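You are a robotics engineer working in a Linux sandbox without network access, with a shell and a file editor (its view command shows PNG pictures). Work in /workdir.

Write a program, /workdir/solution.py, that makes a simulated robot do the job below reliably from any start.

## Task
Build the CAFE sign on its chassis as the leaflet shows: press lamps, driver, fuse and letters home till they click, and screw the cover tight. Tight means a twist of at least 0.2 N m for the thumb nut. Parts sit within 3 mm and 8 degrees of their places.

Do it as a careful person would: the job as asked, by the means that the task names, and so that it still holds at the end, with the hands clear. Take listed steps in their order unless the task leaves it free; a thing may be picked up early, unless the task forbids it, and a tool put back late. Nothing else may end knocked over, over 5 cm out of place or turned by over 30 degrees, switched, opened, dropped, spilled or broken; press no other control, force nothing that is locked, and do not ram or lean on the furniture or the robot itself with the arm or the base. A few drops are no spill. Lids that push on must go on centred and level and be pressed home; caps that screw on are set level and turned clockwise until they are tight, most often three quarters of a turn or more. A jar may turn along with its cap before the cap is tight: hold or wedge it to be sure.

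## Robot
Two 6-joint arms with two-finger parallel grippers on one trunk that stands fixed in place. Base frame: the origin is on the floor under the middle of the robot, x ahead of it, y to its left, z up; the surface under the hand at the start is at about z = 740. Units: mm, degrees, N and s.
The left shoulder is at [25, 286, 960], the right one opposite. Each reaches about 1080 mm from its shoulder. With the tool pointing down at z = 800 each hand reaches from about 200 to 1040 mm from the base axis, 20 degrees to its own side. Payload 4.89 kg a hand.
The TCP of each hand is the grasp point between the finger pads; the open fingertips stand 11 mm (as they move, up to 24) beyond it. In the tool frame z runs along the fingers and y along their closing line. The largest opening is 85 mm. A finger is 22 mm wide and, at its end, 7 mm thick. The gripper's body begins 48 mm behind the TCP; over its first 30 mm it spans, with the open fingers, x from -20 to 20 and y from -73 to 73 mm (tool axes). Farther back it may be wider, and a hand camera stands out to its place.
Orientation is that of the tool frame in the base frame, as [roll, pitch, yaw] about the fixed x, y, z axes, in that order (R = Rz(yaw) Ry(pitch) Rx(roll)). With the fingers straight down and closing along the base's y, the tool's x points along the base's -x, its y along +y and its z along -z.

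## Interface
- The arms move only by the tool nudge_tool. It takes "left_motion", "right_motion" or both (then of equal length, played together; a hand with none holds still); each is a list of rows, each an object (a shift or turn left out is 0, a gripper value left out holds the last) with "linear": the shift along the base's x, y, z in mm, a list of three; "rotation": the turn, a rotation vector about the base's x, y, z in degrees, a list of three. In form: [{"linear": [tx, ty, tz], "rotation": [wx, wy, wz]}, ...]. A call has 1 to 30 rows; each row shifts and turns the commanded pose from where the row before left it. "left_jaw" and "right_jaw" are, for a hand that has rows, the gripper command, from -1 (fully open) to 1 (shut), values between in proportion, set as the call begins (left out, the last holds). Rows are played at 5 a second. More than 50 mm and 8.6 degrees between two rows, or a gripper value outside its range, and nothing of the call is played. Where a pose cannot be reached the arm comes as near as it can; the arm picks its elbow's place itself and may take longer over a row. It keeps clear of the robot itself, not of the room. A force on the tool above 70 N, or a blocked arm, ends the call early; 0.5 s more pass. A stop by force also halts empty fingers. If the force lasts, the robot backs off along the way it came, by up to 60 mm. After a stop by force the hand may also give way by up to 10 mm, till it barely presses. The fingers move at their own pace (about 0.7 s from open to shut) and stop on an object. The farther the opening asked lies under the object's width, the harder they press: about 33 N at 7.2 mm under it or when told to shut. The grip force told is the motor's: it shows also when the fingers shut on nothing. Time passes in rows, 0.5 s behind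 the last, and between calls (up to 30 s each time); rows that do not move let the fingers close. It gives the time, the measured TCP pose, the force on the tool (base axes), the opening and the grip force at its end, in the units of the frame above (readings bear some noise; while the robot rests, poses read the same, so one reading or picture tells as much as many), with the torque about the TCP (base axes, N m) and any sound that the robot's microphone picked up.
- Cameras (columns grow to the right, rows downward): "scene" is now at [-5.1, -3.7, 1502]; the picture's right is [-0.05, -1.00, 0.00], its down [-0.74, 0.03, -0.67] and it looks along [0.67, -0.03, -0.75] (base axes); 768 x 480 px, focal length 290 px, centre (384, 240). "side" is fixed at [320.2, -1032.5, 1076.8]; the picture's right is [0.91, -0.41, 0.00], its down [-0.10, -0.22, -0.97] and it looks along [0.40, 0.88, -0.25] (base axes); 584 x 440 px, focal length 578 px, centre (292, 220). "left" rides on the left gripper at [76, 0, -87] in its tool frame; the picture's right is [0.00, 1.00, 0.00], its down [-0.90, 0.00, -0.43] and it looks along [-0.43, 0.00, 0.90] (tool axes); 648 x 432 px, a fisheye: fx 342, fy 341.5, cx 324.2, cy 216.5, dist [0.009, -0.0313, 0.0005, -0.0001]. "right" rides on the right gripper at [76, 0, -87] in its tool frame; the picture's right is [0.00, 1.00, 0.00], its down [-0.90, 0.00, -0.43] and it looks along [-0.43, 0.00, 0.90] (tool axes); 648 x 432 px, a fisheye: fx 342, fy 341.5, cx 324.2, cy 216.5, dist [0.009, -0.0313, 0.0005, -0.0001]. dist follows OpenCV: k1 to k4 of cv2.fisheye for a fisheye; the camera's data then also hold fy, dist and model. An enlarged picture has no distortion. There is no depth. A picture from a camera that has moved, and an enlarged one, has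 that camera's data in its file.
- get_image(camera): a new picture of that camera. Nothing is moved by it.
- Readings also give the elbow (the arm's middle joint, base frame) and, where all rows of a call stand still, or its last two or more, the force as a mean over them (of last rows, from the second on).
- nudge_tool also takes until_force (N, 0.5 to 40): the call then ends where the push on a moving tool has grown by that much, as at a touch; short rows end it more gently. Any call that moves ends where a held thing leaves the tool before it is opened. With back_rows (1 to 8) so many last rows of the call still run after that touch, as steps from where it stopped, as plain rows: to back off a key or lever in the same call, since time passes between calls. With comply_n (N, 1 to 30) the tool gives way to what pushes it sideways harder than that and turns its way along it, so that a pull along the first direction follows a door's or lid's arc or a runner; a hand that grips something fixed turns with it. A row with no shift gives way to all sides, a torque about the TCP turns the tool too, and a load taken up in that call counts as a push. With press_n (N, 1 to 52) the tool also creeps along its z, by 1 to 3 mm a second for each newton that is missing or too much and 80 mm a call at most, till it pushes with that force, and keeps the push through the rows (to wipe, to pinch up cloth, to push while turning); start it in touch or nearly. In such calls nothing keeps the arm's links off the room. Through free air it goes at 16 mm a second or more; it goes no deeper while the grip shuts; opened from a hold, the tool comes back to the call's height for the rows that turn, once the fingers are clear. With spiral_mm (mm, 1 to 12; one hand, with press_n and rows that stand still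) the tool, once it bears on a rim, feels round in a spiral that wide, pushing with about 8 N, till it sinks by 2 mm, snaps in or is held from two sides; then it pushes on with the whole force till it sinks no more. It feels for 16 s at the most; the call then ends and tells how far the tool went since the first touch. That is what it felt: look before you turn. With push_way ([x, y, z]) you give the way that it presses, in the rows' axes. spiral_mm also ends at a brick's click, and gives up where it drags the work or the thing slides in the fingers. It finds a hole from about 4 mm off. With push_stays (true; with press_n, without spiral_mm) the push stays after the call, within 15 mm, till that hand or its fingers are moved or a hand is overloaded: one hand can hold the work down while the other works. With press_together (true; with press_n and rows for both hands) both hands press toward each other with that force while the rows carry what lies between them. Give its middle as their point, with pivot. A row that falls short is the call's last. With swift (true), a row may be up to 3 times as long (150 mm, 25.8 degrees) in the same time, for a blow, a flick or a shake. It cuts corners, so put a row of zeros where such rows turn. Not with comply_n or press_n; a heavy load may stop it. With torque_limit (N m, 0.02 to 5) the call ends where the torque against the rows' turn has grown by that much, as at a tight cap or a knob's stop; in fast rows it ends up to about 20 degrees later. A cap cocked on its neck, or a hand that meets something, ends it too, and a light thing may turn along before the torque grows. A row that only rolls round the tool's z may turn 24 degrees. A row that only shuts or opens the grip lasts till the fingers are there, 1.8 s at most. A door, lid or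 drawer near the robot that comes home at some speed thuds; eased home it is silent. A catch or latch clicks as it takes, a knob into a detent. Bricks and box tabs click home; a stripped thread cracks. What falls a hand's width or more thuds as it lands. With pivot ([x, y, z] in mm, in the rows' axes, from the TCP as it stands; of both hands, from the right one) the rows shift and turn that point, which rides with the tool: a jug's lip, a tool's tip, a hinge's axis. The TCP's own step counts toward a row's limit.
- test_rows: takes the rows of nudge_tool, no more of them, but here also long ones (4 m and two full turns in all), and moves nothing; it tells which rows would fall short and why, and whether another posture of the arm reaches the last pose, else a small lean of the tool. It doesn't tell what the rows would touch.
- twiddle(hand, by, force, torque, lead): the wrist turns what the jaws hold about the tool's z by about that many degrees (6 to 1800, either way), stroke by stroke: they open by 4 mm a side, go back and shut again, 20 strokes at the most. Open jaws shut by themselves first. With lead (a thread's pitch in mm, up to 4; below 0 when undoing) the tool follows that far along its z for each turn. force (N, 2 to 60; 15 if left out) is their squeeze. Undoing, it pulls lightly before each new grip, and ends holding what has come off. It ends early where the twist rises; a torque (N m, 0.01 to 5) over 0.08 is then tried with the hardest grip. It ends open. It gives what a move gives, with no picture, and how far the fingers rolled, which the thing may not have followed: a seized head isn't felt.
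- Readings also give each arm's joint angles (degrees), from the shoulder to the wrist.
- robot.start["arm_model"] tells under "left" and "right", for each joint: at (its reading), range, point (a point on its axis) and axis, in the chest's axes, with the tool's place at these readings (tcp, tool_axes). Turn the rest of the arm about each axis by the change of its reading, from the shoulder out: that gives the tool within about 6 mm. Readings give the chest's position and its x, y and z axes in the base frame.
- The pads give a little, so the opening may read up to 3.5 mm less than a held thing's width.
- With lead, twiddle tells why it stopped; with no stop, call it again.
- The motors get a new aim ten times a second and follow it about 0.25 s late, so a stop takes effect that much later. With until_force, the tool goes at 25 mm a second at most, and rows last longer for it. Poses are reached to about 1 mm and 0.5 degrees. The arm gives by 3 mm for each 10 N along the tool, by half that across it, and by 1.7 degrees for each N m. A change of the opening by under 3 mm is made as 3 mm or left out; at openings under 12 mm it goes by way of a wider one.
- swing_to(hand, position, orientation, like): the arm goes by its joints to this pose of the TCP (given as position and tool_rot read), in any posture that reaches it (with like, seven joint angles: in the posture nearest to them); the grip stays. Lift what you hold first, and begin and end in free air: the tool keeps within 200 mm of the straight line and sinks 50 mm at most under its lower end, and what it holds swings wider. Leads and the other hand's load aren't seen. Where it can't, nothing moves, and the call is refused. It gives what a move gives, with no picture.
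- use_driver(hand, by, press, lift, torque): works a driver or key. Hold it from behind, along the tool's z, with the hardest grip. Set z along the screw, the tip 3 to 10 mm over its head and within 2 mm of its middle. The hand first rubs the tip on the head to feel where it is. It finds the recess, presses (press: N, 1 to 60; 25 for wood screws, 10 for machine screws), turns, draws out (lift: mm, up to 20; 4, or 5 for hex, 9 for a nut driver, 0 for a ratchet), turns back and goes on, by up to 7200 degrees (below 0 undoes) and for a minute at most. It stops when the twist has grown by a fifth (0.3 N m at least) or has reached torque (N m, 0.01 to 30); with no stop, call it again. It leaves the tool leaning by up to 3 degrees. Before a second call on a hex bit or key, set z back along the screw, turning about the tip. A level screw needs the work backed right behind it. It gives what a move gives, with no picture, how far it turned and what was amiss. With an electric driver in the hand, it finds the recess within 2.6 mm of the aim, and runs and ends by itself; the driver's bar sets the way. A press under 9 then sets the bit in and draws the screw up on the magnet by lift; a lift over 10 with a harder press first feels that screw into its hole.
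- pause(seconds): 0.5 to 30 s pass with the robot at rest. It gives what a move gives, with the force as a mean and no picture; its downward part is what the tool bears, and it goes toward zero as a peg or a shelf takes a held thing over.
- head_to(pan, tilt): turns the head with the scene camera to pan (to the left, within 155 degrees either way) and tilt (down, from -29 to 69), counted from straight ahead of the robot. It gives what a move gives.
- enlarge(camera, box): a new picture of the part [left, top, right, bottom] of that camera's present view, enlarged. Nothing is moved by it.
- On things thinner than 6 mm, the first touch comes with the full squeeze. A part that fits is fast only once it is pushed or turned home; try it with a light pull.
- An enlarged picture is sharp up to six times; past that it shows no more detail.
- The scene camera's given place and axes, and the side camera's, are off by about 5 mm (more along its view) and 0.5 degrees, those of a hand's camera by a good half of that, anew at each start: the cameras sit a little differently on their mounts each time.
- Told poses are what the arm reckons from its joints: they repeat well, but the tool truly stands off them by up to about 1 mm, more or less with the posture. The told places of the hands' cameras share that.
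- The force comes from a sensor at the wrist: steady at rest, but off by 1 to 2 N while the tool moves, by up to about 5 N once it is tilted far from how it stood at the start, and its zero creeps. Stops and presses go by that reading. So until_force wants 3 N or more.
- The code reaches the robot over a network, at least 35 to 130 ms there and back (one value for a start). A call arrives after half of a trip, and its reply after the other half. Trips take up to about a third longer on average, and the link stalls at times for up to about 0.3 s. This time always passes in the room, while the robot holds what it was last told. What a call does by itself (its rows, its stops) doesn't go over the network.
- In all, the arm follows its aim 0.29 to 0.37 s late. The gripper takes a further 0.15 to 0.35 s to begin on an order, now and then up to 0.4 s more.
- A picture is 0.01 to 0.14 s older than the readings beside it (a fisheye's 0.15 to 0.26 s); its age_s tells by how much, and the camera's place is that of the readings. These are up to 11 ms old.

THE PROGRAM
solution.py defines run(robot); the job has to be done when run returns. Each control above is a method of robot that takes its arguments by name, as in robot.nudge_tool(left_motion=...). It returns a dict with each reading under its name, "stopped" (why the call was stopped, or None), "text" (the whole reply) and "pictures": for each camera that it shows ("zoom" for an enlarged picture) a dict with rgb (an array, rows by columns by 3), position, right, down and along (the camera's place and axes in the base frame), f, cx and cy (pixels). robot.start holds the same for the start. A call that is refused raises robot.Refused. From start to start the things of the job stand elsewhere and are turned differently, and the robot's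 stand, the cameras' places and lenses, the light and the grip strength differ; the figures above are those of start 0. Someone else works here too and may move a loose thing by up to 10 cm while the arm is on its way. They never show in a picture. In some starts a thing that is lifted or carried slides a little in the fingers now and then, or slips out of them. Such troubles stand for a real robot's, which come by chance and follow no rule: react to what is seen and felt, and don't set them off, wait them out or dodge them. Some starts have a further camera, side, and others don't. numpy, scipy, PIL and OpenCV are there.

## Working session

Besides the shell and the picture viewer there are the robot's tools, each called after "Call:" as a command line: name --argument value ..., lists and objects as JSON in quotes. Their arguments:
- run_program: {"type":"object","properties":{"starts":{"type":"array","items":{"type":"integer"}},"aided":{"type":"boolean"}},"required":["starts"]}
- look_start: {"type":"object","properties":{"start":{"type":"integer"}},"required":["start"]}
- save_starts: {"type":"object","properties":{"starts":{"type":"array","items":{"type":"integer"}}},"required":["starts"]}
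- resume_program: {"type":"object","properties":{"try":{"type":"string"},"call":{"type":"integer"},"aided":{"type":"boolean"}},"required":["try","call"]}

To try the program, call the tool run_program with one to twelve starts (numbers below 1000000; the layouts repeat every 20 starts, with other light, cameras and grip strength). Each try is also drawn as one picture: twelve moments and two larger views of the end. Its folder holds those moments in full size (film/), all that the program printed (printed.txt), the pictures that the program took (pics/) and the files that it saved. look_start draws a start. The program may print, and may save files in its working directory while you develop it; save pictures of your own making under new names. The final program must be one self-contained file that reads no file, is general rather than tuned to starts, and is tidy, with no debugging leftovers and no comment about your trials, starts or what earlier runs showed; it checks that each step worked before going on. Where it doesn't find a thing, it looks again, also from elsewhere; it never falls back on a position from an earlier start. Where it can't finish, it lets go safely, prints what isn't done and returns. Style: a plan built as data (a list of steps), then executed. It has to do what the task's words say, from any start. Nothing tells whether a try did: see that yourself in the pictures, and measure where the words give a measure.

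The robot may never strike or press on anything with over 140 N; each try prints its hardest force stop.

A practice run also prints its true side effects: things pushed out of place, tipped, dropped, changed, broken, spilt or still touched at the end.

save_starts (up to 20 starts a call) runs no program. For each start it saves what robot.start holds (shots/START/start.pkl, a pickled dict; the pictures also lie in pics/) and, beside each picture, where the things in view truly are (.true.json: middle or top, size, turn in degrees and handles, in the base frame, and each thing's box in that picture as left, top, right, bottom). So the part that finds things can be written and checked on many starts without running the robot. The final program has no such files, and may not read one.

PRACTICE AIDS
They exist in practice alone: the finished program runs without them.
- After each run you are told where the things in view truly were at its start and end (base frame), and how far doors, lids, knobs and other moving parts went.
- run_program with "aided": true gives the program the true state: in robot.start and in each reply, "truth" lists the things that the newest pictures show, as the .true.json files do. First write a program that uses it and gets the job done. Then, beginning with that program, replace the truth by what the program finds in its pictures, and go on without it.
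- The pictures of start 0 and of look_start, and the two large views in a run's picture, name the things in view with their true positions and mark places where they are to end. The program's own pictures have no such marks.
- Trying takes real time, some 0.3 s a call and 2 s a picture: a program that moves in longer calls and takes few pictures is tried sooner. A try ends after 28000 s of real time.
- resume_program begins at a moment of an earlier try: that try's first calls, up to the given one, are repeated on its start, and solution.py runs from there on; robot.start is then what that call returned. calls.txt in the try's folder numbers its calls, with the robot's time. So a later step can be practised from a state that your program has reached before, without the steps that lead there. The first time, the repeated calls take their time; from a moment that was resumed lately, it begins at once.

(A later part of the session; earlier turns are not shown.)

View /workdir/v/a.png

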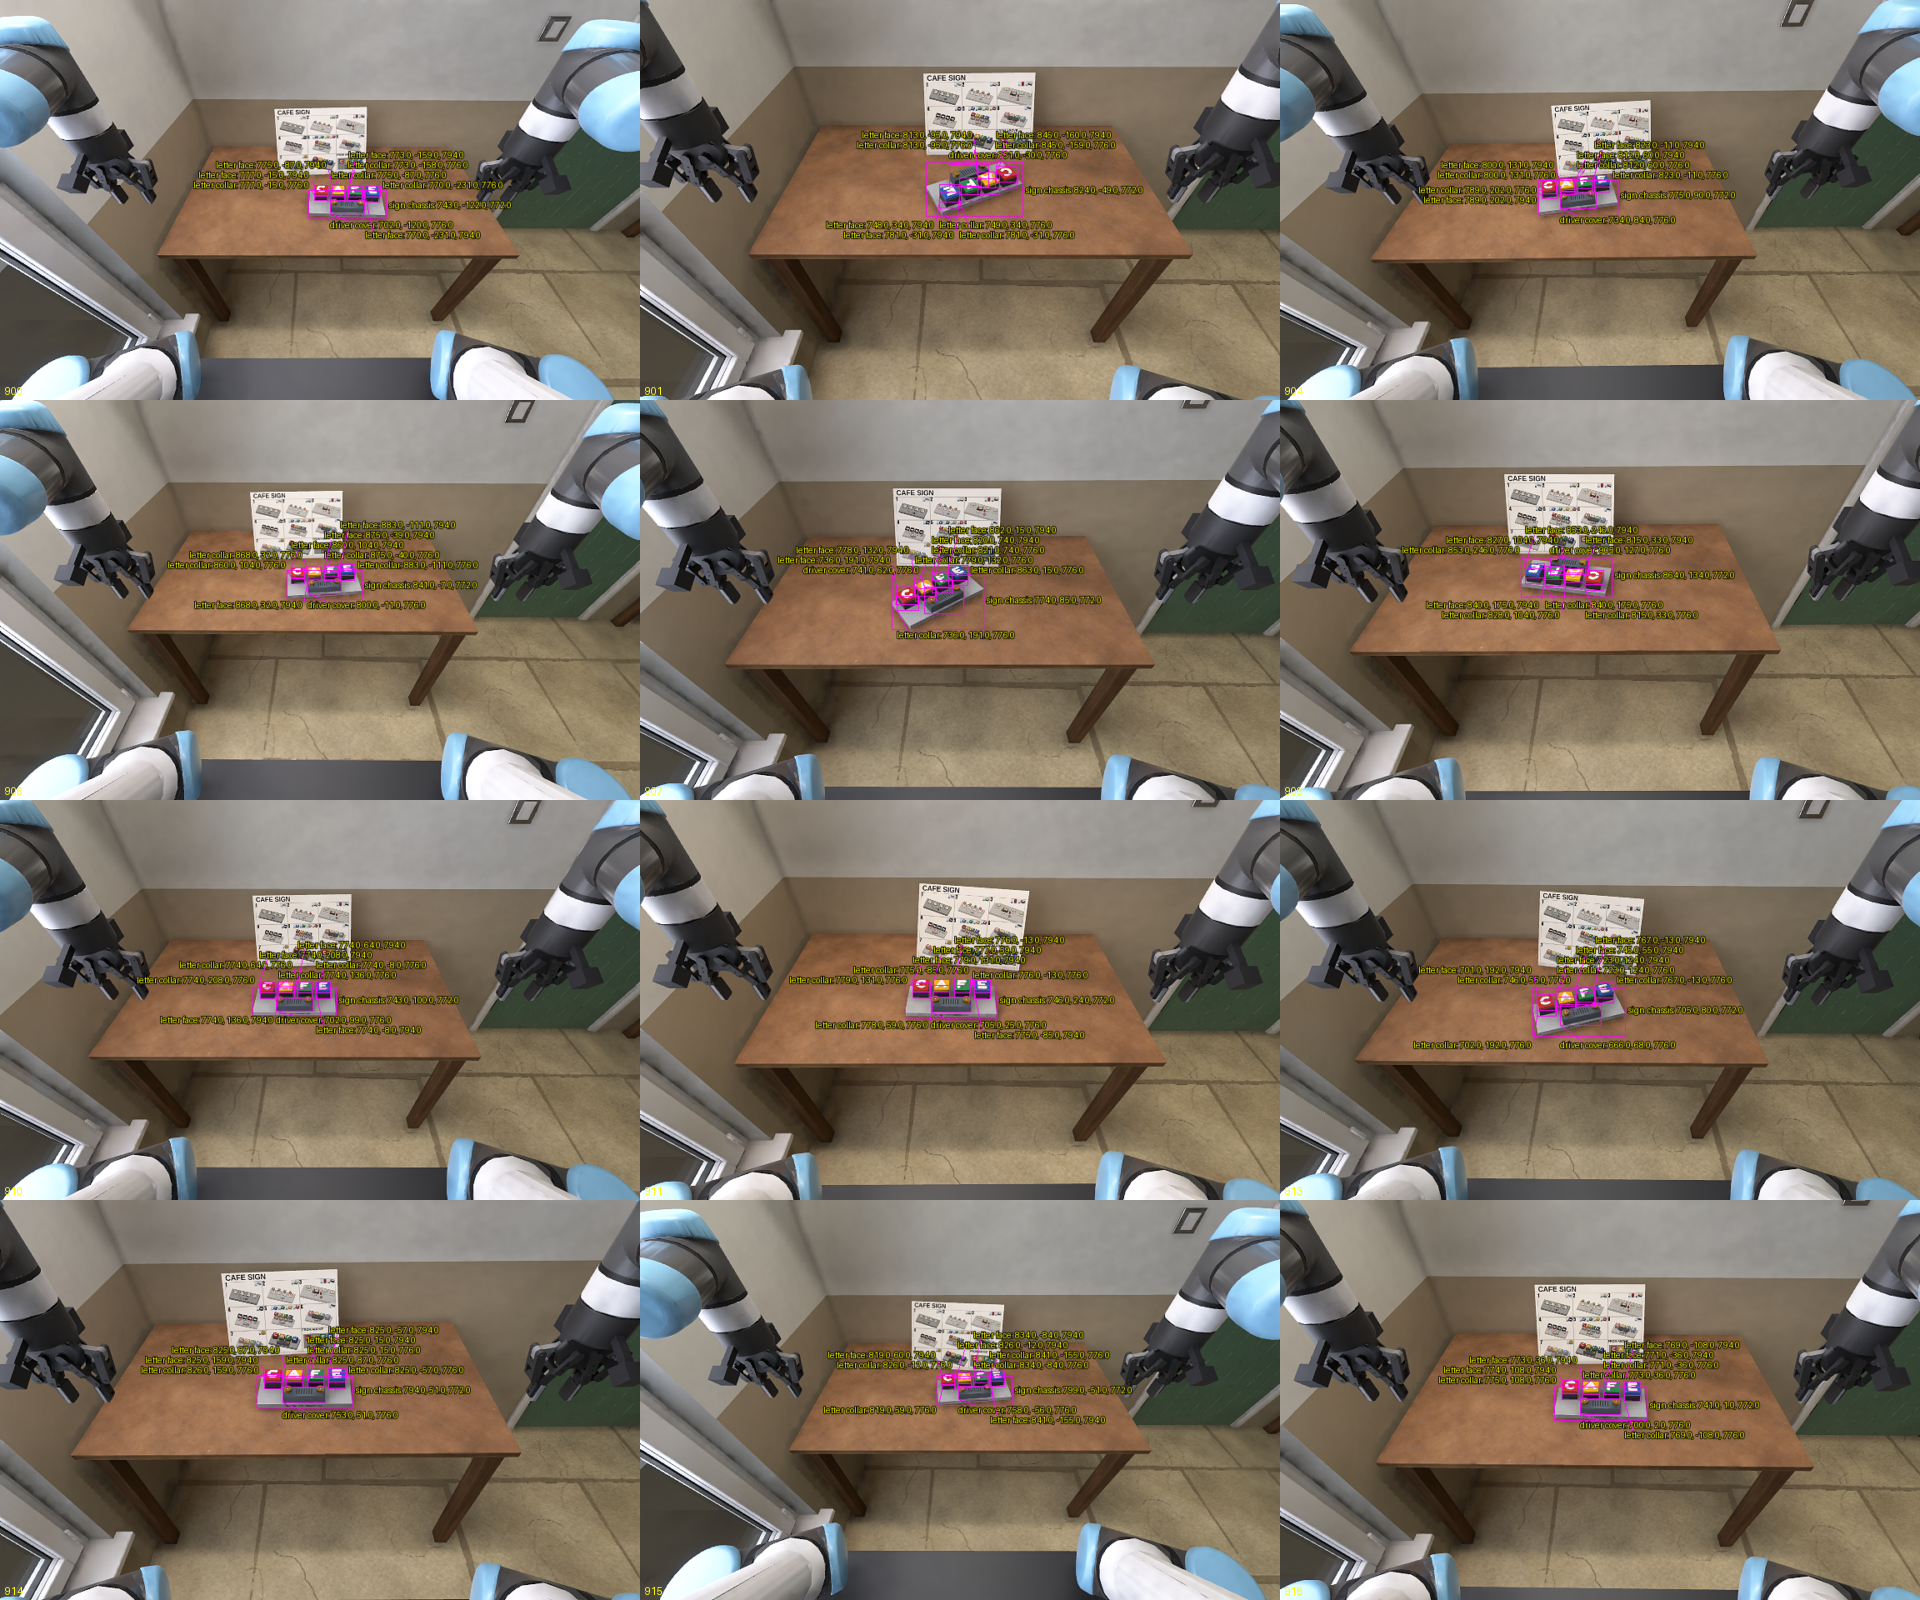

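```bash
cd /workdir && grep -n "^class \|^def \|^    def " solution.py | sed -n 60,220p
```

```text
473:def solve(errors, doubts, tolerance):
486:def refine(view, solids, guess, doubts, reaches, screens=(), spacing=1.5):
497:def calibrate(views, screens, solids, guess, doubts):
538:def tone(colours):
544:def resemblance(tones, paint):
553:def balanced(view, ground, covered):
566:class Map:
569:    def __init__(self, views, low, high, step, ground, screens=()):
583:    def like(self, paint):
589:    def cells(self, points):
595:    def widened(self, mask, margin):
599:    def painted(self, body):
606:    def explain(self, body):
610:    def surprise(self, paints, body):
618:    def contrast(self):
625:    def hunches(self, kind, count):
636:    def template(self, kind, pose, corner, size):
646:    def match(self, kind, place, reach, yaws=None):
665:    def sharpen(self, thing):
675:    def find(self, kind, count, expected=None):
689:    def patch(self, cells, width, share):
700:    def depth(self, cells):
705:class Room:
708:    def __init__(self, survey):
720:    def inland_at(self, points):
725:    def find_leaflet(self):
748:def spread(count):
754:class Aspects:
758:    def __init__(self, kind):
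773:    def faces(self, side):
790:class Hunt:
793:    def __init__(self, kind, maps, sign, things):
800:    def read(image, cells, layers):
805:    def hunches(self, count):
818:    def drop(self, turns, middles):
825:    def rate(self, turns, middles, blur):
841:    def best(self):
875:class Slipped(Trouble):
878:    def __init__(self, pose):
884:class Posture:
892:class Load:
899:    def kind(self):
903:class Arm:
906:    def __init__(self, robot, side, readings):
917:    def pose(self):
921:    def opening(self):
925:    def push(self):
930:    def fingers(self):
935:    def cargo(self):
938:    def over(self, goal):
942:    def posture(self, pose):
954:    def unfold(self, pose):
962:    def path(self, start, goal, pace):
974:    def read(self, reply):
978:    def play(self, rows, opening=None, **options):
992:    def follow(self, poses, **options):
998:    def step(self, goal, pace=45.0, **options):
1002:    def move(self, goal, within=2.5, **options):
1014:    def lower(self, goal, pace=5.0, force=5.0):
1018:    def rise(self, height):
1026:    def press(self, force, depth):
1031:    def relax(self, zero):
1037:    def twiddle(self, turns, lead, **limit):
1047:    def shut(self):
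1050:    def let_go(self):
1054:    def look(self, point=None, radius=None):
1078:class Grip:
1089:    def width(self):
1093:    def opening(self):
1097:    def hold(self):
1109:class Route:
1118:def rests(thing):
1139:def bites(block, surface, tilt):
1160:class Bench:
1163:    def __init__(self, arms):
1171:    def sky(self):
1175:    def aloft(self, tool, opening, load=None):
1182:    def add_to_sign(self, kind, seat):
1187:    def obstacles(self, near, reach, but=None):
1194:    def headroom(self, arm, tool, opening):
1203:    def effort(self, grip, pose, but=None, caution=0):
1223:    def options(self, kind, pose, tilts=(0,), but=None, **manner):
1229:    def picks(self, thing):
1239:    def route(self, kind, seat):
1257:    def detours(self, thing, fits):
1273:    def righting(self, thing):
1290:    def resting_places(self, grip, thing, top=(0, 0, 1)):
1302:    def handover(self, fit, pose, thing):
1308:    def leeway(self, thing, points):
1315:    def spots(self, thing, *arms, count=6):
1328:    def pull(self, steps):
1361:class Job:
1362:    def __init__(self, robot):
1372:    def park(self, arm):
1376:    def travel(self, arm, goal, opening=None):
1397:    def head_views(self):
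1410:    def survey(self, views, doubted=None):
1429:    def circle(self, arm, point, swing, back, radius=None):
1443:    def hunt(self, kind, point, radius=None):
1454:    def locate(self, kind):
1464:    def calibrate_hand(self, arm):
1476:    def prepare(self):
1491:    def flatten(self, view, middle, reach, step, screens):
1494:    def spot(self, arm, thing):
1508:    def sight_sign(self, arm, view):
1524:    def sight_load(self, arm, doubts):
1544:    def take(self, grip, pose):
1560:    def set_down(self, arm, spot):
1571:    def put_away(self, arm):
1577:    def fetch(self, step):
1593:    def recover(self, kind):
1614:    def draw_near(self, steps):
1636:    def aim(self, arm, seat, sign, doubts):
1649:    def insert(self, arm, seat):
1672:    def misfit(self, arm, seat):
1679:    def press_home(self, arm, seat, goal, zero):
1689:    def screw(self, arm):
1699:    def fit(self, step):
1712:    def clear_hands(self):
1719:    def persist(self, action, kind=None):
1740:    def build(self, plan):
1757:class Step:
1774:def run(robot):
```

```bash
cd /workdir && sed -n 1026,1076p solution.py; sed -n 1361,1779p solution.py
```

```text
    def press(self, force, depth):
        """Pushes down with that force, following what gives way by up to `depth`."""
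        way = depth + MOST_GIVE * force
        self.lower(shifted(self.pose, z=-way), pace=max(1.0, way / 29), force=force)

    def relax(self, zero):
        """Takes the push off the tool without leaving what it presses on."""
        for _ in range(3):
            if self.push - zero > 2.5:
                self.play([{"linear": [0, 0, LEAST_GIVE * (self.push - zero - 1)]}])

    def twiddle(self, turns, lead, **limit):
        """Turns a nut by up to that many turns; tells how many it made, and whether the twist rose to the limit."""
        done, stopped = 0.0, None
        while not stopped and abs(turns) - done > 0.1:
            by = float(np.sign(turns) * min(1800, 360 * (abs(turns) - done)))
            reply = self.robot.twiddle(hand=self.side, by=by, lead=lead, **limit)
            self.read(reply)
            done, stopped = done + max(abs(reply.get("fingers rolled", 0)) / 360, 0.1), reply["stopped"]
        return done, "twist" in str(stopped)

    def shut(self):
        self.play([STILL], opening=0)

    def let_go(self):
        self.load = None
        self.play([STILL], opening=self.opening + 8)

    def look(self, point=None, radius=None):
        """A picture of all that the hand's camera sees, or of a point's surroundings."""
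        area = WIDE_BOX
        if radius:
            x, y, z = apply(inverse(self.pose @ self.camera_seat), point)
            angle = np.arctan2(np.hypot(x, y), z) * np.array([x, y]) / (np.hypot(x, y) + 1e-9)
            half = np.clip(self.lens["f"] * radius / np.linalg.norm([x, y, z]), 54, 216)
            middle = [self.lens["cx"], self.lens["cy"]] + self.lens["f"] * angle
            middle = np.clip(middle, half, np.array([648, 432]) - half)
            area = [int(edge) for edge in (*(middle - half), *(middle + half))]
        view = View(self.robot.enlarge(camera=self.side, box=area)["pictures"]["zoom"], self.camera)
        view.told = self.pose @ self.camera_seat    # the camera is rigid on the tool
        return view


# ---------------------------------------------------------------- planning

SKY = TABLE + 76.0     # what travels above this height clears everything on the table
TILTS = (0, -10, 10, -20, 20, -28, 28, -36, 36)
ROLLS = (0, -15, 15, -34, 34, 56)    # tilts for a part that has fallen; from -34 to 56 it makes a quarter turn
CANT = 17


class Job:
    def __init__(self, robot):
        self.robot = robot
        readings = dict(robot.start)
        self.arms = [Arm(robot, side, readings) for side in ("left", "right")]
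        self.bench = Bench(self.arms)
        self.head, self.head_poses = Camera(), cycle(HEAD_POSES)
        self.trace = frame(*LOOKOUTS[0], TABLE)    # where the part in work was last

    # ------------------------------------------------------------ getting about

    def park(self, arm):
        if np.linalg.norm((arm.pose - arm.rest)[:3, 3]) > 20:
            self.travel(arm, arm.rest)

    def travel(self, arm, goal, opening=None):
        """Goes over everything on the table to the goal, or to where it is above SKY."""
        if goal is not arm.rest:
            self.park(self.arms[1 - self.arms.index(arm)])
        widest = max(arm.opening, opening or 0)
        arm.rise(self.bench.aloft(arm.pose, arm.opening, arm.load)[2, 3])
        goal = self.bench.aloft(goal, opening or arm.opening, arm.load)
        middle = (arm.pose + goal)[:3, 3] / 2
        inland = frame(min(middle[0], 680), min(middle[1], 300), 900) @ DOWN
        ways = [arm.path(arm.pose, goal, 45), arm.path(arm.pose, inland, 45) + arm.path(inland, goal, 45)[1:]]
        ways = [[arm.pose] + [self.bench.aloft(pose, widest, arm.load) for pose in way[1:-1]] + [goal] for way in ways]
        if self.bench.room:
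            gaps = [min(self.bench.headroom(arm, pose, widest) for pose in way) for way in ways]
            ways = ways if gaps[0] > min(12, gaps[1] - 1) else ways[1:]
        if arm.follow(ways[0], opening=opening):
            raise Trouble(f"the {arm.side} arm was stopped: {arm.readings['stopped']}")
        if np.linalg.norm((arm.pose - goal)[:3, 3]) > 3:
            arm.move(goal)

    # ------------------------------------------------------------ looking

    def head_views(self):
        """Pictures of the whole table, taken with both arms at rest."""
        for arm in self.arms:
            self.park(arm)
        whole = View(self.robot.get_image(camera="scene")["pictures"]["scene"], Camera())
        views = []
        for strip in SURVEY_STRIPS:
            corners = [[x, y, TABLE] for x, _ in SURVEY_AREA for y in strip]
            pixels = whole.project(corners).clip(0, whole.rgb.shape[1::-1])
            area = [int(edge) for edge in (*pixels.min(axis=0), *pixels.max(axis=0))]
            views.append(View(self.robot.enlarge(camera="scene", box=area)["pictures"]["zoom"], self.head))
        return views

    def survey(self, views, doubted=None):
        """Finds the table, the chassis, the leaflet and the loose parts in the head's views.

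        The head can't tell which way up a part lies, so it leaves the doubted kind alone."""
        bench, hands = self.bench, [(solid, arm.rest) for arm in self.arms for solid in hand_solids(85)]
        rough = Map(views, *SURVEY_AREA, 5.0, IN_FRONT, hands).match(bench.sign.kind, np.mean(SURVEY_AREA, axis=0), 400)
        seen = Map(views, *SURVEY_AREA, 2.0, IN_FRONT, hands)
        sign = seen.sharpen(seen.match(bench.sign.kind, rough.pose[:2, 3], 30))
        if sign.score < 0.55:
            raise Trouble("the chassis is not in sight")
        if apart(sign.pose, bench.sign.pose) > 8 or abs(wrap(yaw_of(sign.pose) - yaw_of(bench.sign.pose))) > 5:
            bench.sign = sign
        bench.room, bench.loose = Room(seen), [thing for thing in bench.loose if thing.kind is doubted]
        seen.explain(sign.body)
        bench.room.find_leaflet()
        for kind in PARTS:
            if bench.missing[kind] and kind is not doubted:
                bench.loose += seen.find(kind, bench.missing[kind])

    def circle(self, arm, point, swing, back, radius=None):
        """Views of the point from three sides, and what of the hand hides part of each."""
        for place in np.linspace(point[:2], (600, 0), 25):
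            poses = [frame(*place, TABLE + 155, turn) @ frame(x=-back) @ DOWN for turn in (-swing, 0, swing)]
            if all(min(self.bench.headroom(arm, pose, 85), arm.posture(pose).spare) > 15 for pose in poses):
                break
        views, screens = [], []
        for pose in poses:
            self.travel(arm, pose, opening=85)
            arm.play([STILL])
            views.append(arm.look(point, radius))
            screens.append(arm.fingers)
        return views, screens

    def hunt(self, kind, point, radius=None):
        """The likeliest pose of an unknown part of the kind: anywhere in view, or within `radius` of the point."""
        bench, arm = self.bench, self.arms[int(point[1] < 0)]
        reach, step = (radius + 70, 0.5 + radius / 200) if radius else (230, 1.3)
        maps = [self.flatten(view, frame(*point), reach, step, screens + bench.room.leaflet)
                for view, screens in zip(*self.circle(arm, point, 110, 30, radius and radius + 45))]
        for seen in maps:
            seen.open &= bench.room.inland_at(seen.grid) > -10
        thing = Hunt(kind, maps, bench.sign, bench.loose).best()
        return thing

    def locate(self, kind):
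        """Finds a part of the kind that is not on the list, looking first where it was last."""
        places = sorted(LOOKOUTS, key=lambda place: apart(frame(*place), self.trace))
        for place in [self.trace[:2, 3], *places]:
            hunch = self.hunt(kind, np.r_[place, TABLE])
            if hunch.score > 0.42 and (thing := self.hunt(kind, hunch.middle, kind.radius)).score > 0.65:
                self.trace = thing.pose
                return thing
        raise Trouble(f"the {kind.name} is nowhere to be seen")

    def calibrate_hand(self, arm):
        """Finds how the hand's camera sits, from three views of the chassis; finds the chassis too."""
        sign = self.bench.sign
        views, screens = self.circle(arm, sign.pose[:3, 3], 80, 0)
        seen = self.flatten(views[1], sign.pose, 260, 2.5, screens[1])
        guess = seen.sharpen(seen.match(sign.kind, sign.pose[:2, 3], 60))
        pose, agreement = calibrate(views, screens, sign.kind.solids, guess.pose, [10, 10, 3, 3, 3, 4, 0.4, 0.4, 0.4])
        if agreement < 0.3:
            arm.camera = Camera()
            raise Trouble(f"the {arm.side} hand's camera does not make out the chassis")
        sign.pose = pose

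    def prepare(self):
        """Learns the table and the cameras' errors."""
        pan, tilt = next(self.head_poses)
        self.robot.head_to(pan=pan, tilt=tilt)
        views = self.head_views()
        self.survey(views)
        seen = self.bench.sign.pose
        for arm in sorted(self.arms, key=lambda arm: arm.sign * seen[1, 3]):
            self.calibrate_hand(arm)
        exact = self.bench.sign.pose
        view = min(views, key=lambda view: abs(view.project(seen[:3, 3])[0] - view.rgb.shape[1] / 2))
        self.head.mount = inverse(view.told) @ exact @ inverse(seen) @ view.pose
        self.survey(views)
        self.bench.sign.pose = exact

    def flatten(self, view, middle, reach, step, screens):
        return Map([view], middle[:2, 3] - reach, middle[:2, 3] + reach, step, self.bench.room.ground, screens)

    def spot(self, arm, thing):
        """Finds the thing anew with the hand's camera; tells whether it is about where it was."""
        kind, before = thing.kind, thing.pose
        seen = self.flatten(arm.look(), before, 150 + kind.radius, 1.0 + kind.radius / 70, arm.fingers)
        others = [other for other in (self.bench.sign, *self.bench.loose) if other is not thing]
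        seen.explain([pair for other in others for pair in other.body])
        found = seen.find(kind, 2, before)
        if not found:
            raise Trouble(f"the {kind.name} is gone from its place")
        pose = min((match.pose for match in found), key=lambda pose: apart(pose, before))
        turned = wrap(yaw_of(pose) - yaw_of(before), kind.period) if kind.period else 0
        thing.pose = frame(*pose[:3, 3], yaw_of(before) + turned)
        return apart(pose, before) < 20 and abs(turned) < 16

    def sight_sign(self, arm, view):
        """The chassis's pose as this arm's camera sees it from where it is."""
        sign, screens = self.bench.sign, arm.fingers + arm.cargo

        def fit(guess, shift, turn, reaches):
            return refine(view, sign.kind.solids, guess, [shift, shift, 1.2, turn, 0.3, 0.3], reaches, screens, 2.0)

        pose, agreement = fit(sign.pose, 4, 1.5, (5, 2.5, 1.2, 0.8))
        if agreement < 0.5:
            found = self.flatten(view, sign.pose, 320, 3.0, screens).match(sign.kind, sign.pose[:2, 3], 110)
            pose, agreement = fit(found.pose, 8, 3, (12, 6, 3, 1.5, 0.8))
        if agreement < 0.5:
            raise Trouble("the chassis is not where it was")
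        sign.pose = level(pose)
        return pose

    def sight_load(self, arm, doubts):
        """Measures how the part sits in the fingers; one that has slid is sought farther afield."""
        load, kind = arm.load, arm.load.kind
        view = arm.look(apply(arm.pose @ load.pose, kind.middle), min(kind.radius + 8, 70))
        axes = frame(yaw=yaw_of(inverse(load.pose)))
        solids = [solid.placed(inverse(axes)) for solid in kind.solids]
        guess = arm.pose @ load.pose @ axes
        screens = [(solid, arm.pose) for solid in hand_solids(load.grip.width + 4)[3:]] + self.bench.sign.body

        def fit(start, along, across, down, tipped):
            moves = [along, across, down, 0.6 if kind.period else 1e-3, tipped, 0.2]
            return refine(view, solids, start, moves, (3, 1.5, 0.8, 0.6), screens, 1.0)

        pose, agreement = fit(guess, *doubts)
        if agreement < 0.45 or abs((pose - guess)[2, 3]) > 1.2:
            pose, agreement = max((fit(guess @ slide, *ANYHOW) for slide in SLIDES), key=lambda result: result[1])
        load.pose = inverse(arm.pose) @ pose @ inverse(axes)

    # ------------------------------------------------------------ handling

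    def take(self, grip, pose):
        """Closes the fingers on the part that has this pose."""
        arm, tool = grip.arm, pose @ grip.hold
        way_out = np.cross(tool[:3, 1], np.cross([0, 0, 1], tool[:3, 1]))
        top = apply(pose, grip.kind.corners)[:, 2].max()
        arm.move(shifted(tool, *way_out * max(top + 6 - apply(tool, hand_points(grip.opening))[:, 2].min(), 26)))
        if arm.lower(tool):
            raise Trouble(f"the fingers met something on their way to the {grip.kind.name}")
        arm.shut()
        if abs(arm.opening - grip.width) > 3.5:
            arm.play([STILL], opening=grip.opening)
            raise Trouble(f"the fingers missed the {grip.kind.name}")
        held = inverse(grip.hold)
        held[[0, 2], 3] = (inverse(arm.pose) @ pose)[[0, 2], 3]
        arm.load = Load(grip, held, pose)

    def set_down(self, arm, spot):
        kind, tool = arm.load.kind, spot @ inverse(arm.load.pose)
        self.travel(arm, tool)
        zero = arm.push
        arm.lower(shifted(tool, z=7))
        arm.lower(shifted(tool, z=-5), pace=2.0, force=3.5)
        arm.relax(zero)
        self.trace = level(arm.pose @ arm.load.pose)
        self.bench.loose.append(Thing(kind, self.trace))
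        arm.let_go()

    def put_away(self, arm):
        """Leaves what the hand holds on a free spot of the table, or else where it came from."""
        load = arm.load
        spots = self.bench.resting_places(load.grip, Thing(load.kind, arm.pose @ load.pose))
        self.set_down(arm, next(spots, load.origin))

    def fetch(self, step):
        """Gets a part into a hand that can put it in; gives that hand and the part's seat."""
        bench = self.bench
        for _ in range(8):
            route = bench.route(step.kind, step.seat)
            thing, grip, arm, self.trace = route.thing, route.grip, route.grip.arm, route.thing.pose
            self.travel(arm, thing.pose @ grip.hold, opening=grip.opening)
            if not self.spot(arm, thing) or bench.effort(grip, thing.pose, but=thing) == np.inf:
                continue
            self.take(grip, thing.pose)
            bench.loose.remove(thing)
            if route.seats:
                return arm, route.goal
            self.set_down(arm, route.goal)
        raise Trouble(f"the {step.kind.name} could not be fetched")

    def recover(self, kind):
        """Finds the part that gave trouble, however it lies, and stands it upright on a free spot."""
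        bench = self.bench
        listed = [thing for thing in bench.loose if thing.kind is kind]
        if len(listed) == bench.missing[kind]:
            bench.loose.remove(min(listed, key=lambda thing: apart(thing.pose, self.trace)))
        for legs in range(6):
            thing = self.locate(kind)
            bench.loose = [other for other in bench.loose if other.kind in PARTS] + [thing]
            if thing.stands and (legs or bench.leeway(thing, level(thing.pose)[None, :3, 3]) > 5):
                thing.pose = level(thing.pose)
                return
            try:
                route = bench.righting(thing)
                self.travel(route.grip.arm, route.thing.pose @ route.grip.hold, opening=route.grip.opening)
                self.take(route.grip, route.thing.pose)
            finally:
                bench.loose.remove(thing)
            self.set_down(route.grip.arm, route.goal)
        raise Trouble(f"the {kind.name} could not be set upright")

    def draw_near(self, steps):
        """Slides the chassis closer, by its fuse holder, if a seat is beyond easy reach."""
        bench = self.bench
        shift = bench.pull(steps)
        if shift is None:
            return
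        holder = frame(FUSE_X, SERVICE_Y, DECK)
        options = bench.options(HOLDER, bench.sign.pose @ holder, TILTS[:5], play=10)
        if not options:
            raise Trouble("no hand reaches the chassis")
        grip = options[0][1]
        arm = grip.arm
        self.travel(arm, bench.sign.pose @ holder @ grip.hold, opening=grip.opening)
        self.take(grip, self.sight_sign(arm, arm.look()) @ holder)
        try:
            arm.move(shifted(arm.pose, *shift), pace=6.0)
        finally:
            arm.let_go()
        bench.sign.pose = shifted(bench.sign.pose, *shift)
        arm.rise(SKY + 40)
        self.sight_sign(arm, arm.look())

    def aim(self, arm, seat, sign, doubts):
        """Lines the held part up just over its seat; gives the chassis's pose as seen from there."""
        load, kind = arm.load, arm.load.kind
        hover = shifted(sign @ seat @ inverse(load.pose), z=kind.lead + 3)
        if arm.pose[2, 3] > hover[2, 3] + 8:
            if apart(arm.pose, hover) > 3:
                arm.move(shifted(hover, z=arm.pose[2, 3] - hover[2, 3]))
            arm.lower(hover)
        sign = self.sight_sign(arm, arm.look())
        self.sight_load(arm, doubts)
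        arm.move(shifted(sign @ seat @ inverse(load.pose), z=kind.lead), within=0.8, pace=5.0)
        return sign

    def insert(self, arm, seat):
        """Pushes the held part past the rim of its seat; gives the tool's goal and its unloaded push."""
        load, kind = arm.load, arm.load.kind
        self.sight_load(arm, ASIDE)
        self.travel(arm, self.bench.sign.pose @ seat @ inverse(load.pose))
        sign = self.sight_sign(arm, arm.look())
        self.sight_load(arm, DOWNWARD)
        for attempt in range(4):
            sign = self.aim(arm, seat, sign, ASIDE if attempt else DOWNWARD)
            goal, zero = sign @ seat @ inverse(load.pose), arm.push
            arm.clicked = False
            if kind.lead < kind.rim + 10 or not arm.lower(shifted(goal, z=kind.rim + 3), pace=3.0, force=4.0):
                arm.lower(shifted(goal, z=-1.5), pace=1.5, force=3.5)
            if arm.over(goal) < kind.rim + 4:
                arm.press(kind.push, max(arm.over(goal), 0) + 2)
                arm.relax(zero)
                if attempt and not arm.clicked and arm.over(goal) > 0.58 * kind.rim:
                    arm.play([STILL] * 2, press_n=kind.push, spiral_mm=3)
            if arm.over(goal) < 0.58 * kind.rim or kind.clicks and arm.clicked:
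                return goal, zero
            arm.rise(goal[2, 3] + kind.lead + 3)
        raise Trouble(f"the {kind.name} does not go into its seat")

    def misfit(self, arm, seat):
        """How far the held part's corners are seen to be from their places, at the most."""
        sign = self.sight_sign(arm, arm.look())
        self.sight_load(arm, ANYHOW)
        corners = arm.load.kind.corners
        return np.linalg.norm(apply(inverse(sign @ seat) @ arm.pose @ arm.load.pose, corners) - corners, axis=1).max()

    def press_home(self, arm, seat, goal, zero):
        """Presses harder till the part has clicked; one that doesn't click has to be seen in its place."""
        kind = arm.load.kind
        for force in (30, 36):
            if kind.clicks and not arm.clicked:
                arm.press(force, max(arm.over(goal), 0) + 2)
                arm.relax(zero)
        if not (arm.clicked if kind.clicks else self.misfit(arm, seat) < 1.9):
            raise Trouble(f"the {kind.name} does not go home")

    def screw(self, arm):
        """Runs the held nut down its stud and tightens it; takes it off again if it binds early or never."""
        arm.play([{"rotation": [0, 0, -15]}] * 4, press_n=6)
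        load, arm.load = arm.load, None
        turned, tight = arm.twiddle(MOST_TURNS, PITCH, torque=TIGHT)
        if not tight or turned < LEAST_TURNS:
            arm.twiddle(-turned - 2, -PITCH)
            arm.load = load if arm.opening < load.grip.width + 3.5 else None
            raise Trouble("the nut does not come tight on the cover")

    def fit(self, step):
        arm, seat = self.fetch(step)
        goal, zero = self.insert(arm, seat)
        if step.kind is NUT:
            self.screw(arm)
        else:
            self.press_home(arm, seat, goal, zero)
        self.bench.add_to_sign(step.kind, seat)
        arm.let_go()
        arm.rise(self.bench.aloft(arm.pose, arm.opening)[2, 3])

    # ------------------------------------------------------------ the whole job

    def clear_hands(self):
        for arm in self.arms:
            if arm.load:
                self.put_away(arm)
        for arm in self.arms:
            self.park(arm)

    def persist(self, action, kind=None):
        """Does the action; after trouble, frees the hands, takes a fresh look and tries again.

        The part of that kind is looked at closely if it has slipped, or gives trouble once more."""
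        doubted = None
        for attempt in range(6):
            try:
                if attempt:
                    self.clear_hands()
                    self.survey(self.head_views(), doubted)
                if doubted:
                    self.recover(doubted)
                return action()
            except Slipped as slip:
                print(f"trouble: {slip}")
                doubted, self.trace = kind, slip.pose
            except (Trouble, self.robot.Refused, ValueError, IndexError) as trouble:
                print(f"trouble: {trouble}")
                doubted = kind if attempt else None
        raise Trouble("out of attempts")

    def build(self, plan):
        """Carries out the plan; gives the steps that are left undone."""
        todo = list(plan)
        with suppress(Trouble):
            self.persist(self.prepare)
            self.persist(lambda: self.draw_near(todo))
            while todo:
                self.persist(lambda: self.fit(todo[0]), todo[0].kind)
                todo.pop(0)
        with suppress(Trouble):
            self.persist(self.clear_hands)
        return todo


# ---------------------------------------------------------------- the plan

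@dataclass
class Step:
    name: str
    kind: Kind
    seat: np.ndarray    # in the chassis's frame


PLAN = [
    *(Step(f"lamp {n}", LAMP, frame(x, BAY_Y, DECK + 5)) for n, x in enumerate(BAYS, 1)),
    Step("driver", DRIVER, frame(DRIVER_X, SERVICE_Y, DECK)),
    Step("fuse", FUSE, frame(FUSE_X, SERVICE_Y, DECK - 0.5)),
    *(Step(f"collar {n}", COLLAR, frame(x, BAY_Y, DECK)) for n, x in enumerate(BAYS, 1)),
    *(Step(kind.name, kind, frame(x, BAY_Y, DECK + 22)) for kind, x in zip(LETTERS, BAYS)),
    Step("cover", COVER, frame(0, SERVICE_Y, DECK)),
    *(Step(f"nut {n}", NUT, frame(x, SERVICE_Y, DECK + 28)) for n, x in enumerate(STUDS, 1)),
]


def run(robot):
    undone = Job(robot).build(PLAN)
    if undone:
        print("not done:", ", ".join(step.name for step in undone))
    else:
        print("the sign is built")
```

```bash
cd /workdir && for d in runs/025_start*; do echo "== $d $(wc -l < $d/calls.txt)"; grep -n twiddle $d/calls.txt | cut -c1-220; done; tail -30 runs/025_start915/calls.txt | cut -c1-200
```

```text
== runs/025_start900 413
386:386 626.3 s twiddle
387:387 689.1 s twiddle
388:388 725.5 s twiddle
408:408 812.2 s twiddle
409:409 875.0 s twiddle
410:410 911.2 s twiddle
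== runs/025_start901 452
426:426 718.5 s twiddle
427:427 782.9 s twiddle
428:428 817.5 s twiddle
447:447 904.6 s twiddle
448:448 967.5 s twiddle
449:449 1003.2 s twiddle
== runs/025_start904 395
369:369 612.8 s twiddle
370:370 677.5 s twiddle
371:371 714.4 s twiddle
390:390 803.6 s twiddle
391:391 869.1 s twiddle
392:392 905.4 s twiddle
== runs/025_start906 495
468:468 833.4 s twiddle
469:469 898.1 s twiddle
470:470 933.6 s twiddle
490:490 1023.5 s twiddle
491:491 1089.2 s twiddle
492:492 1125.8 s twiddle
== runs/025_start907 426
399:399 641.6 s twiddle
400:400 705.2 s twiddle
401:401 739.9 s twiddle
421:421 825.9 s twiddle
422:422 888.9 s twiddle
423:423 925.1 s twiddle
== runs/025_start909 442
403:403 668.4 s twiddle
404:404 731.8 s twiddle
405:405 768.5 s twiddle
437:437 891.2 s twiddle
438:438 953.5 s twiddle
439:439 989.7 s twiddle
== runs/025_start910 385
359:359 583.1 s twiddle
360:360 648.5 s twiddle
361:361 694.5 s twiddle
380:380 781.8 s twiddle
381:381 846.6 s twiddle
382:382 883.9 s twiddle
== runs/025_start911 398
370:370 599.7 s twiddle
371:371 662.2 s twiddle
372:372 696.5 s twiddle
393:393 783.1 s twiddle
394:394 845.3 s twiddle
395:395 879.8 s twiddle
== runs/025_start913 368
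340:340 563.4 s twiddle
341:341 628.3 s twiddle
342:342 663.8 s twiddle
363:363 758.3 s twiddle
364:364 823.1 s twiddle
365:365 860.7 s twiddle
== runs/025_start914 408
381:381 651.2 s twiddle
382:382 716.2 s twiddle
383:383 753.2 s twiddle
403:403 843.3 s twiddle
404:404 907.8 s twiddle
405:405 945.7 s twiddle
== runs/025_start915 478
421:421 694.3 s twiddle
422:422 757.4 s twiddle
423:423 793.2 s twiddle
473:473 938.3 s twiddle
474:474 1002.5 s twiddle
475:475 1039.8 s twiddle
== runs/025_start916 380
352:352 556.0 s twiddle
353:353 618.3 s twiddle
354:354 653.8 s twiddle
375:375 743.9 s twiddle
376:376 807.4 s twiddle
377:377 843.0 s twiddle
449 840.6 s nudge_tool
450 840.7 s enlarge
451 844.2 s nudge_tool
452 845.1 s nudge_tool
453 845.2 s enlarge
454 848.8 s nudge_tool
455 849.6 s nudge_tool
456 849.7 s enlarge
457 858.0 s nudge_tool
458 858.1 s enlarge
459 859.3 s nudge_tool
460 861.2 s nudge_tool
461 862.5 s nudge_tool
462 862.6 s enlarge
463 864.0 s nudge_tool
464 866.5 s nudge_tool
465 866.6 s enlarge
466 867.0 s enlarge
467 867.2 s enlarge
468 867.5 s enlarge
469 868.7 s nudge_tool
470 871.6 s nudge_tool
471 873.5 s nudge_tool
472 875.0 s nudge_tool
473 938.3 s twiddle
474 1002.5 s twiddle
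475 1039.8 s twiddle
476 1041.0 s nudge_tool
477 1041.9 s nudge_tool
478 1045.3 s nudge_tool
```

```bash
cd /workdir && cat devsrc/undo.py; sed -n 903,925p solution.py; sed -n 974,1025p solution.py; grep -n "NUT\b\|TIGHT\|STUDS\|PITCH\|_TURNS" solution.py | head -30; sed -n 1078,1107p solution.py; cat final.py | head -40
```

```text
DEEP=False
def run(robot):
    global LEAST_TURNS
    k=dev_slot()
    job=Job(Proxy(robot)); plan=PLAN
    if k==0:
        plan=PLAN[14:16]; LEAST_TURNS=10; put=job.put_away
        def put_away(arm):
            global LEAST_TURNS
            LEAST_TURNS=3; put(arm)
        job.put_away=put_away; Dev.save=False
    try:
        left=job.build(plan); print('left',[s.name for s in left])
    except Exception: note(traceback.format_exc()); print(traceback.format_exc()[-500:])
    print(Dev.clock,round(time.time()-Dev.t0))
class Arm:
    """One arm with its gripper and camera."""

    def __init__(self, robot, side, readings):
        self.robot, self.side, self.readings = robot, side, readings
        self.sign = 1 if side == "left" else -1
        self.base = np.add(readings["chest position"], readings["arm_model"][side]["point"][0])
        self.rest = frame(380, self.sign * 380, 1150) @ DOWN
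        self.camera, self.lens = Camera(), readings["pictures"][side]
        self.camera_seat = inverse(self.pose) @ View(self.lens, self.camera).told
        self.load = None
        self.clicked = False

    @property
    def pose(self):
        return frame(*self.readings[self.side + "_position"], *self.readings[self.side + "_tool_rot"][::-1])

    @property
    def opening(self):
        return self.readings[self.side + "_gripper_width"]

    @property
    def push(self):
    def read(self, reply):
        self.readings.update(reply)
        self.clicked |= any(sound in str(reply.get("heard")) for sound in ("snap", "click"))

    def play(self, rows, opening=None, **options):
        """Plays the rows; tells whether they were stopped."""
        if opening is not None:
            options[self.side + "_jaw"] = float(np.clip(1 - 2 * opening / 85, -1, 1))
        for first in range(0, len(rows), 30):
            reply = self.robot.nudge_tool(**{self.side + "_motion": rows[first:first + 30]}, **options)
            self.read(reply)
            if self.load and (self.opening < min(self.load.kind.size) - 5 or "left the tool" in str(reply["stopped"])):
                self.load = None
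                raise Slipped(self.pose)
            if reply["stopped"]:
                return True
        return False

    def follow(self, poses, **options):
        rows = [{"linear": (b - a)[:3, 3].tolist(),
                 "rotation": Rotation.from_matrix(b[:3, :3] @ a[:3, :3].T).as_rotvec(degrees=True).tolist()}
                for a, b in zip(poses, poses[1:])]
        return self.play(rows, **options)

    def step(self, goal, pace=45.0, **options):
        """One straight move from where the tool stands; tells whether it was stopped."""
        return self.follow(self.path(self.pose, goal, pace), **options)

    def move(self, goal, within=2.5, **options):
        """Goes to the goal through free air."""
        for _ in range(4):
            if self.step(goal, **options):
                raise Trouble(f"the {self.side} arm was stopped: {self.readings['stopped']}")
            miss = inverse(goal) @ self.pose
            off, askew = np.linalg.norm(miss[:3, 3]), np.degrees(Rotation.from_matrix(miss[:3, :3]).magnitude())
            if off < within and askew < max(within, 0.6):
                return
        if off > 3:
            raise Trouble(f"the {self.side} arm does not reach its goal")

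    def lower(self, goal, pace=5.0, force=5.0):
        """Goes down to the goal unless it touches something first; tells whether it did."""
        return self.step(goal, pace, until_force=force)

    def rise(self, height):
        """Goes straight up till the TCP is at that height, as far as the arm reaches."""
        goal = shifted(self.pose, z=height - self.pose[2, 3])
        while goal[2, 3] > self.pose[2, 3] + 1 and self.posture(goal).spare < 3:
            goal = shifted(goal, z=-5)
        if goal[2, 3] > self.pose[2, 3] + 1:
            self.move(goal, within=4.0, pace=30.0)

154:STUDS = (-52.0, 52.0)
166:        solids.append(disc(side * STUDS[1], SERVICE_Y, 2.5, DECK, 64, "grey", sides=8, traced=False))
187:    holes = [disc(x, 0, 2.7, 28, 28, "black", sides=12) for x in STUDS]
269:NUT = Kind("nut", 2, [disc(0, 0, 7, 0, 4, "brass", traced=False),
277:PARTS = (COVER, *LETTERS, COLLAR, DRIVER, LAMP, NUT, FUSE)
745:QUARTER_TURNS = Rotation.create_group("O").as_matrix().round()
847:        turns[::2] = spins.as_matrix() @ random.choice(QUARTER_TURNS, len(spins))
1126:    for spin, quarter in product(spins, QUARTER_TURNS):
1357:PITCH, TIGHT = 0.8, 0.3    # of the studs' thread; the twist given to the nuts in N m
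1358:LEAST_TURNS, MOST_TURNS = 3, 16
1693:        turned, tight = arm.twiddle(MOST_TURNS, PITCH, torque=TIGHT)
1694:        if not tight or turned < LEAST_TURNS:
1695:            arm.twiddle(-turned - 2, -PITCH)
1702:        if step.kind is NUT:
1770:    *(Step(f"nut {n}", NUT, frame(x, SERVICE_Y, DECK + 28)) for n, x in enumerate(STUDS, 1)),
class Grip:
    """A way for an arm to hold a kind of part."""
    arm: Arm
    kind: Kind
    turn: int
    tilt: int = 0     # about the fingers' closing line
    cant: int = 0     # across it, so that one finger stands higher than the other
    play: int = 14    # how much wider than the part the fingers open
    tips: tuple = ()  # where the fingertips go, if not to the kind's usual place

    @property
    def width(self):
        return self.kind.grips[self.turn]

    @property
    def opening(self):
        return self.width + self.play

    @cached_property
    def hold(self):
        """The tool's pose in the part's frame."""
        if self.tips:
            return frame(*self.tips, self.turn, self.tilt) @ DOWN @ frame(z=-fingertip(self.width))
        tilt, cant = np.radians([self.tilt, self.cant])
        tips = 5 + self.width / 2 * abs(np.sin(cant)) if self.cant else self.kind.grip_height
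        middle = (tips + self.kind.height) / 2
        beyond = (middle - tips - 11 * abs(np.sin(tilt))) / np.cos(tilt) / np.cos(cant)
        return frame(0, 0, middle, self.turn, self.tilt, self.cant) @ DOWN @ frame(z=beyond - fingertip(self.width))


import glob,re,ast,builtins,sys
parts=[]
for f in sorted(glob.glob('/workdir/src/*.py'))+['/workdir/finalsrc/run.py']:
    lines=[l for l in open(f).read().split('\n') if not l.rstrip().endswith('#dbg')]
    parts.append('\n'.join(lines).strip('\n'))
text='\n\n\n'.join(parts)+'\n'
out=sys.argv[1] if len(sys.argv)>1 else '/workdir/solution.py'
open(out,'w').write(text)
tree=ast.parse(text)
defs={};uses=set()
for n in ast.walk(tree):
    if isinstance(n,(ast.FunctionDef,ast.ClassDef)): defs[n.name]=n.lineno
    elif isinstance(n,ast.Name):
        if isinstance(n.ctx,ast.Store): defs.setdefault(n.id,n.lineno)
        else: uses.add(n.id)
    elif isinstance(n,ast.Attribute):
        if isinstance(n.ctx,ast.Store): defs.setdefault(n.attr,n.lineno)
        else: uses.add(n.attr)
    elif isinstance(n,ast.alias): defs[(n.asname or n.name)]=0
    elif isinstance(n,ast.arg): defs.setdefault(n.arg,n.lineno)
print('unused:',[(k,v) for k,v in defs.items() if k not in uses and not k.startswith('_') and k!='run'])
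names={n.id for n in ast.walk(tree) if isinstance(n,ast.Name) and isinstance(n.ctx,ast.Load)}
print('undefined:',[k for k in names if k not in defs and not hasattr(builtins,k)])
for fn in ast.walk(tree):
    if isinstance(fn,ast.FunctionDef):
        st={n.id for n in ast.walk(fn) if isinstance(n,ast.Name) and isinstance(n.ctx,ast.Store)}|{a.arg for a in fn.args.args}
        ld={n.id for n in ast.walk(fn) if isinstance(n,ast.Name) and isinstance(n.ctx,ast.Load)}
        u=[k for k in st-ld if k not in('_','self')]
        if u: print('unused local',fn.name,u)
L=text.split('\n'); print(len(L),'lines; longest',max(map(len,L)),'; over 125:',sum(len(l)>125 for l in L))
```

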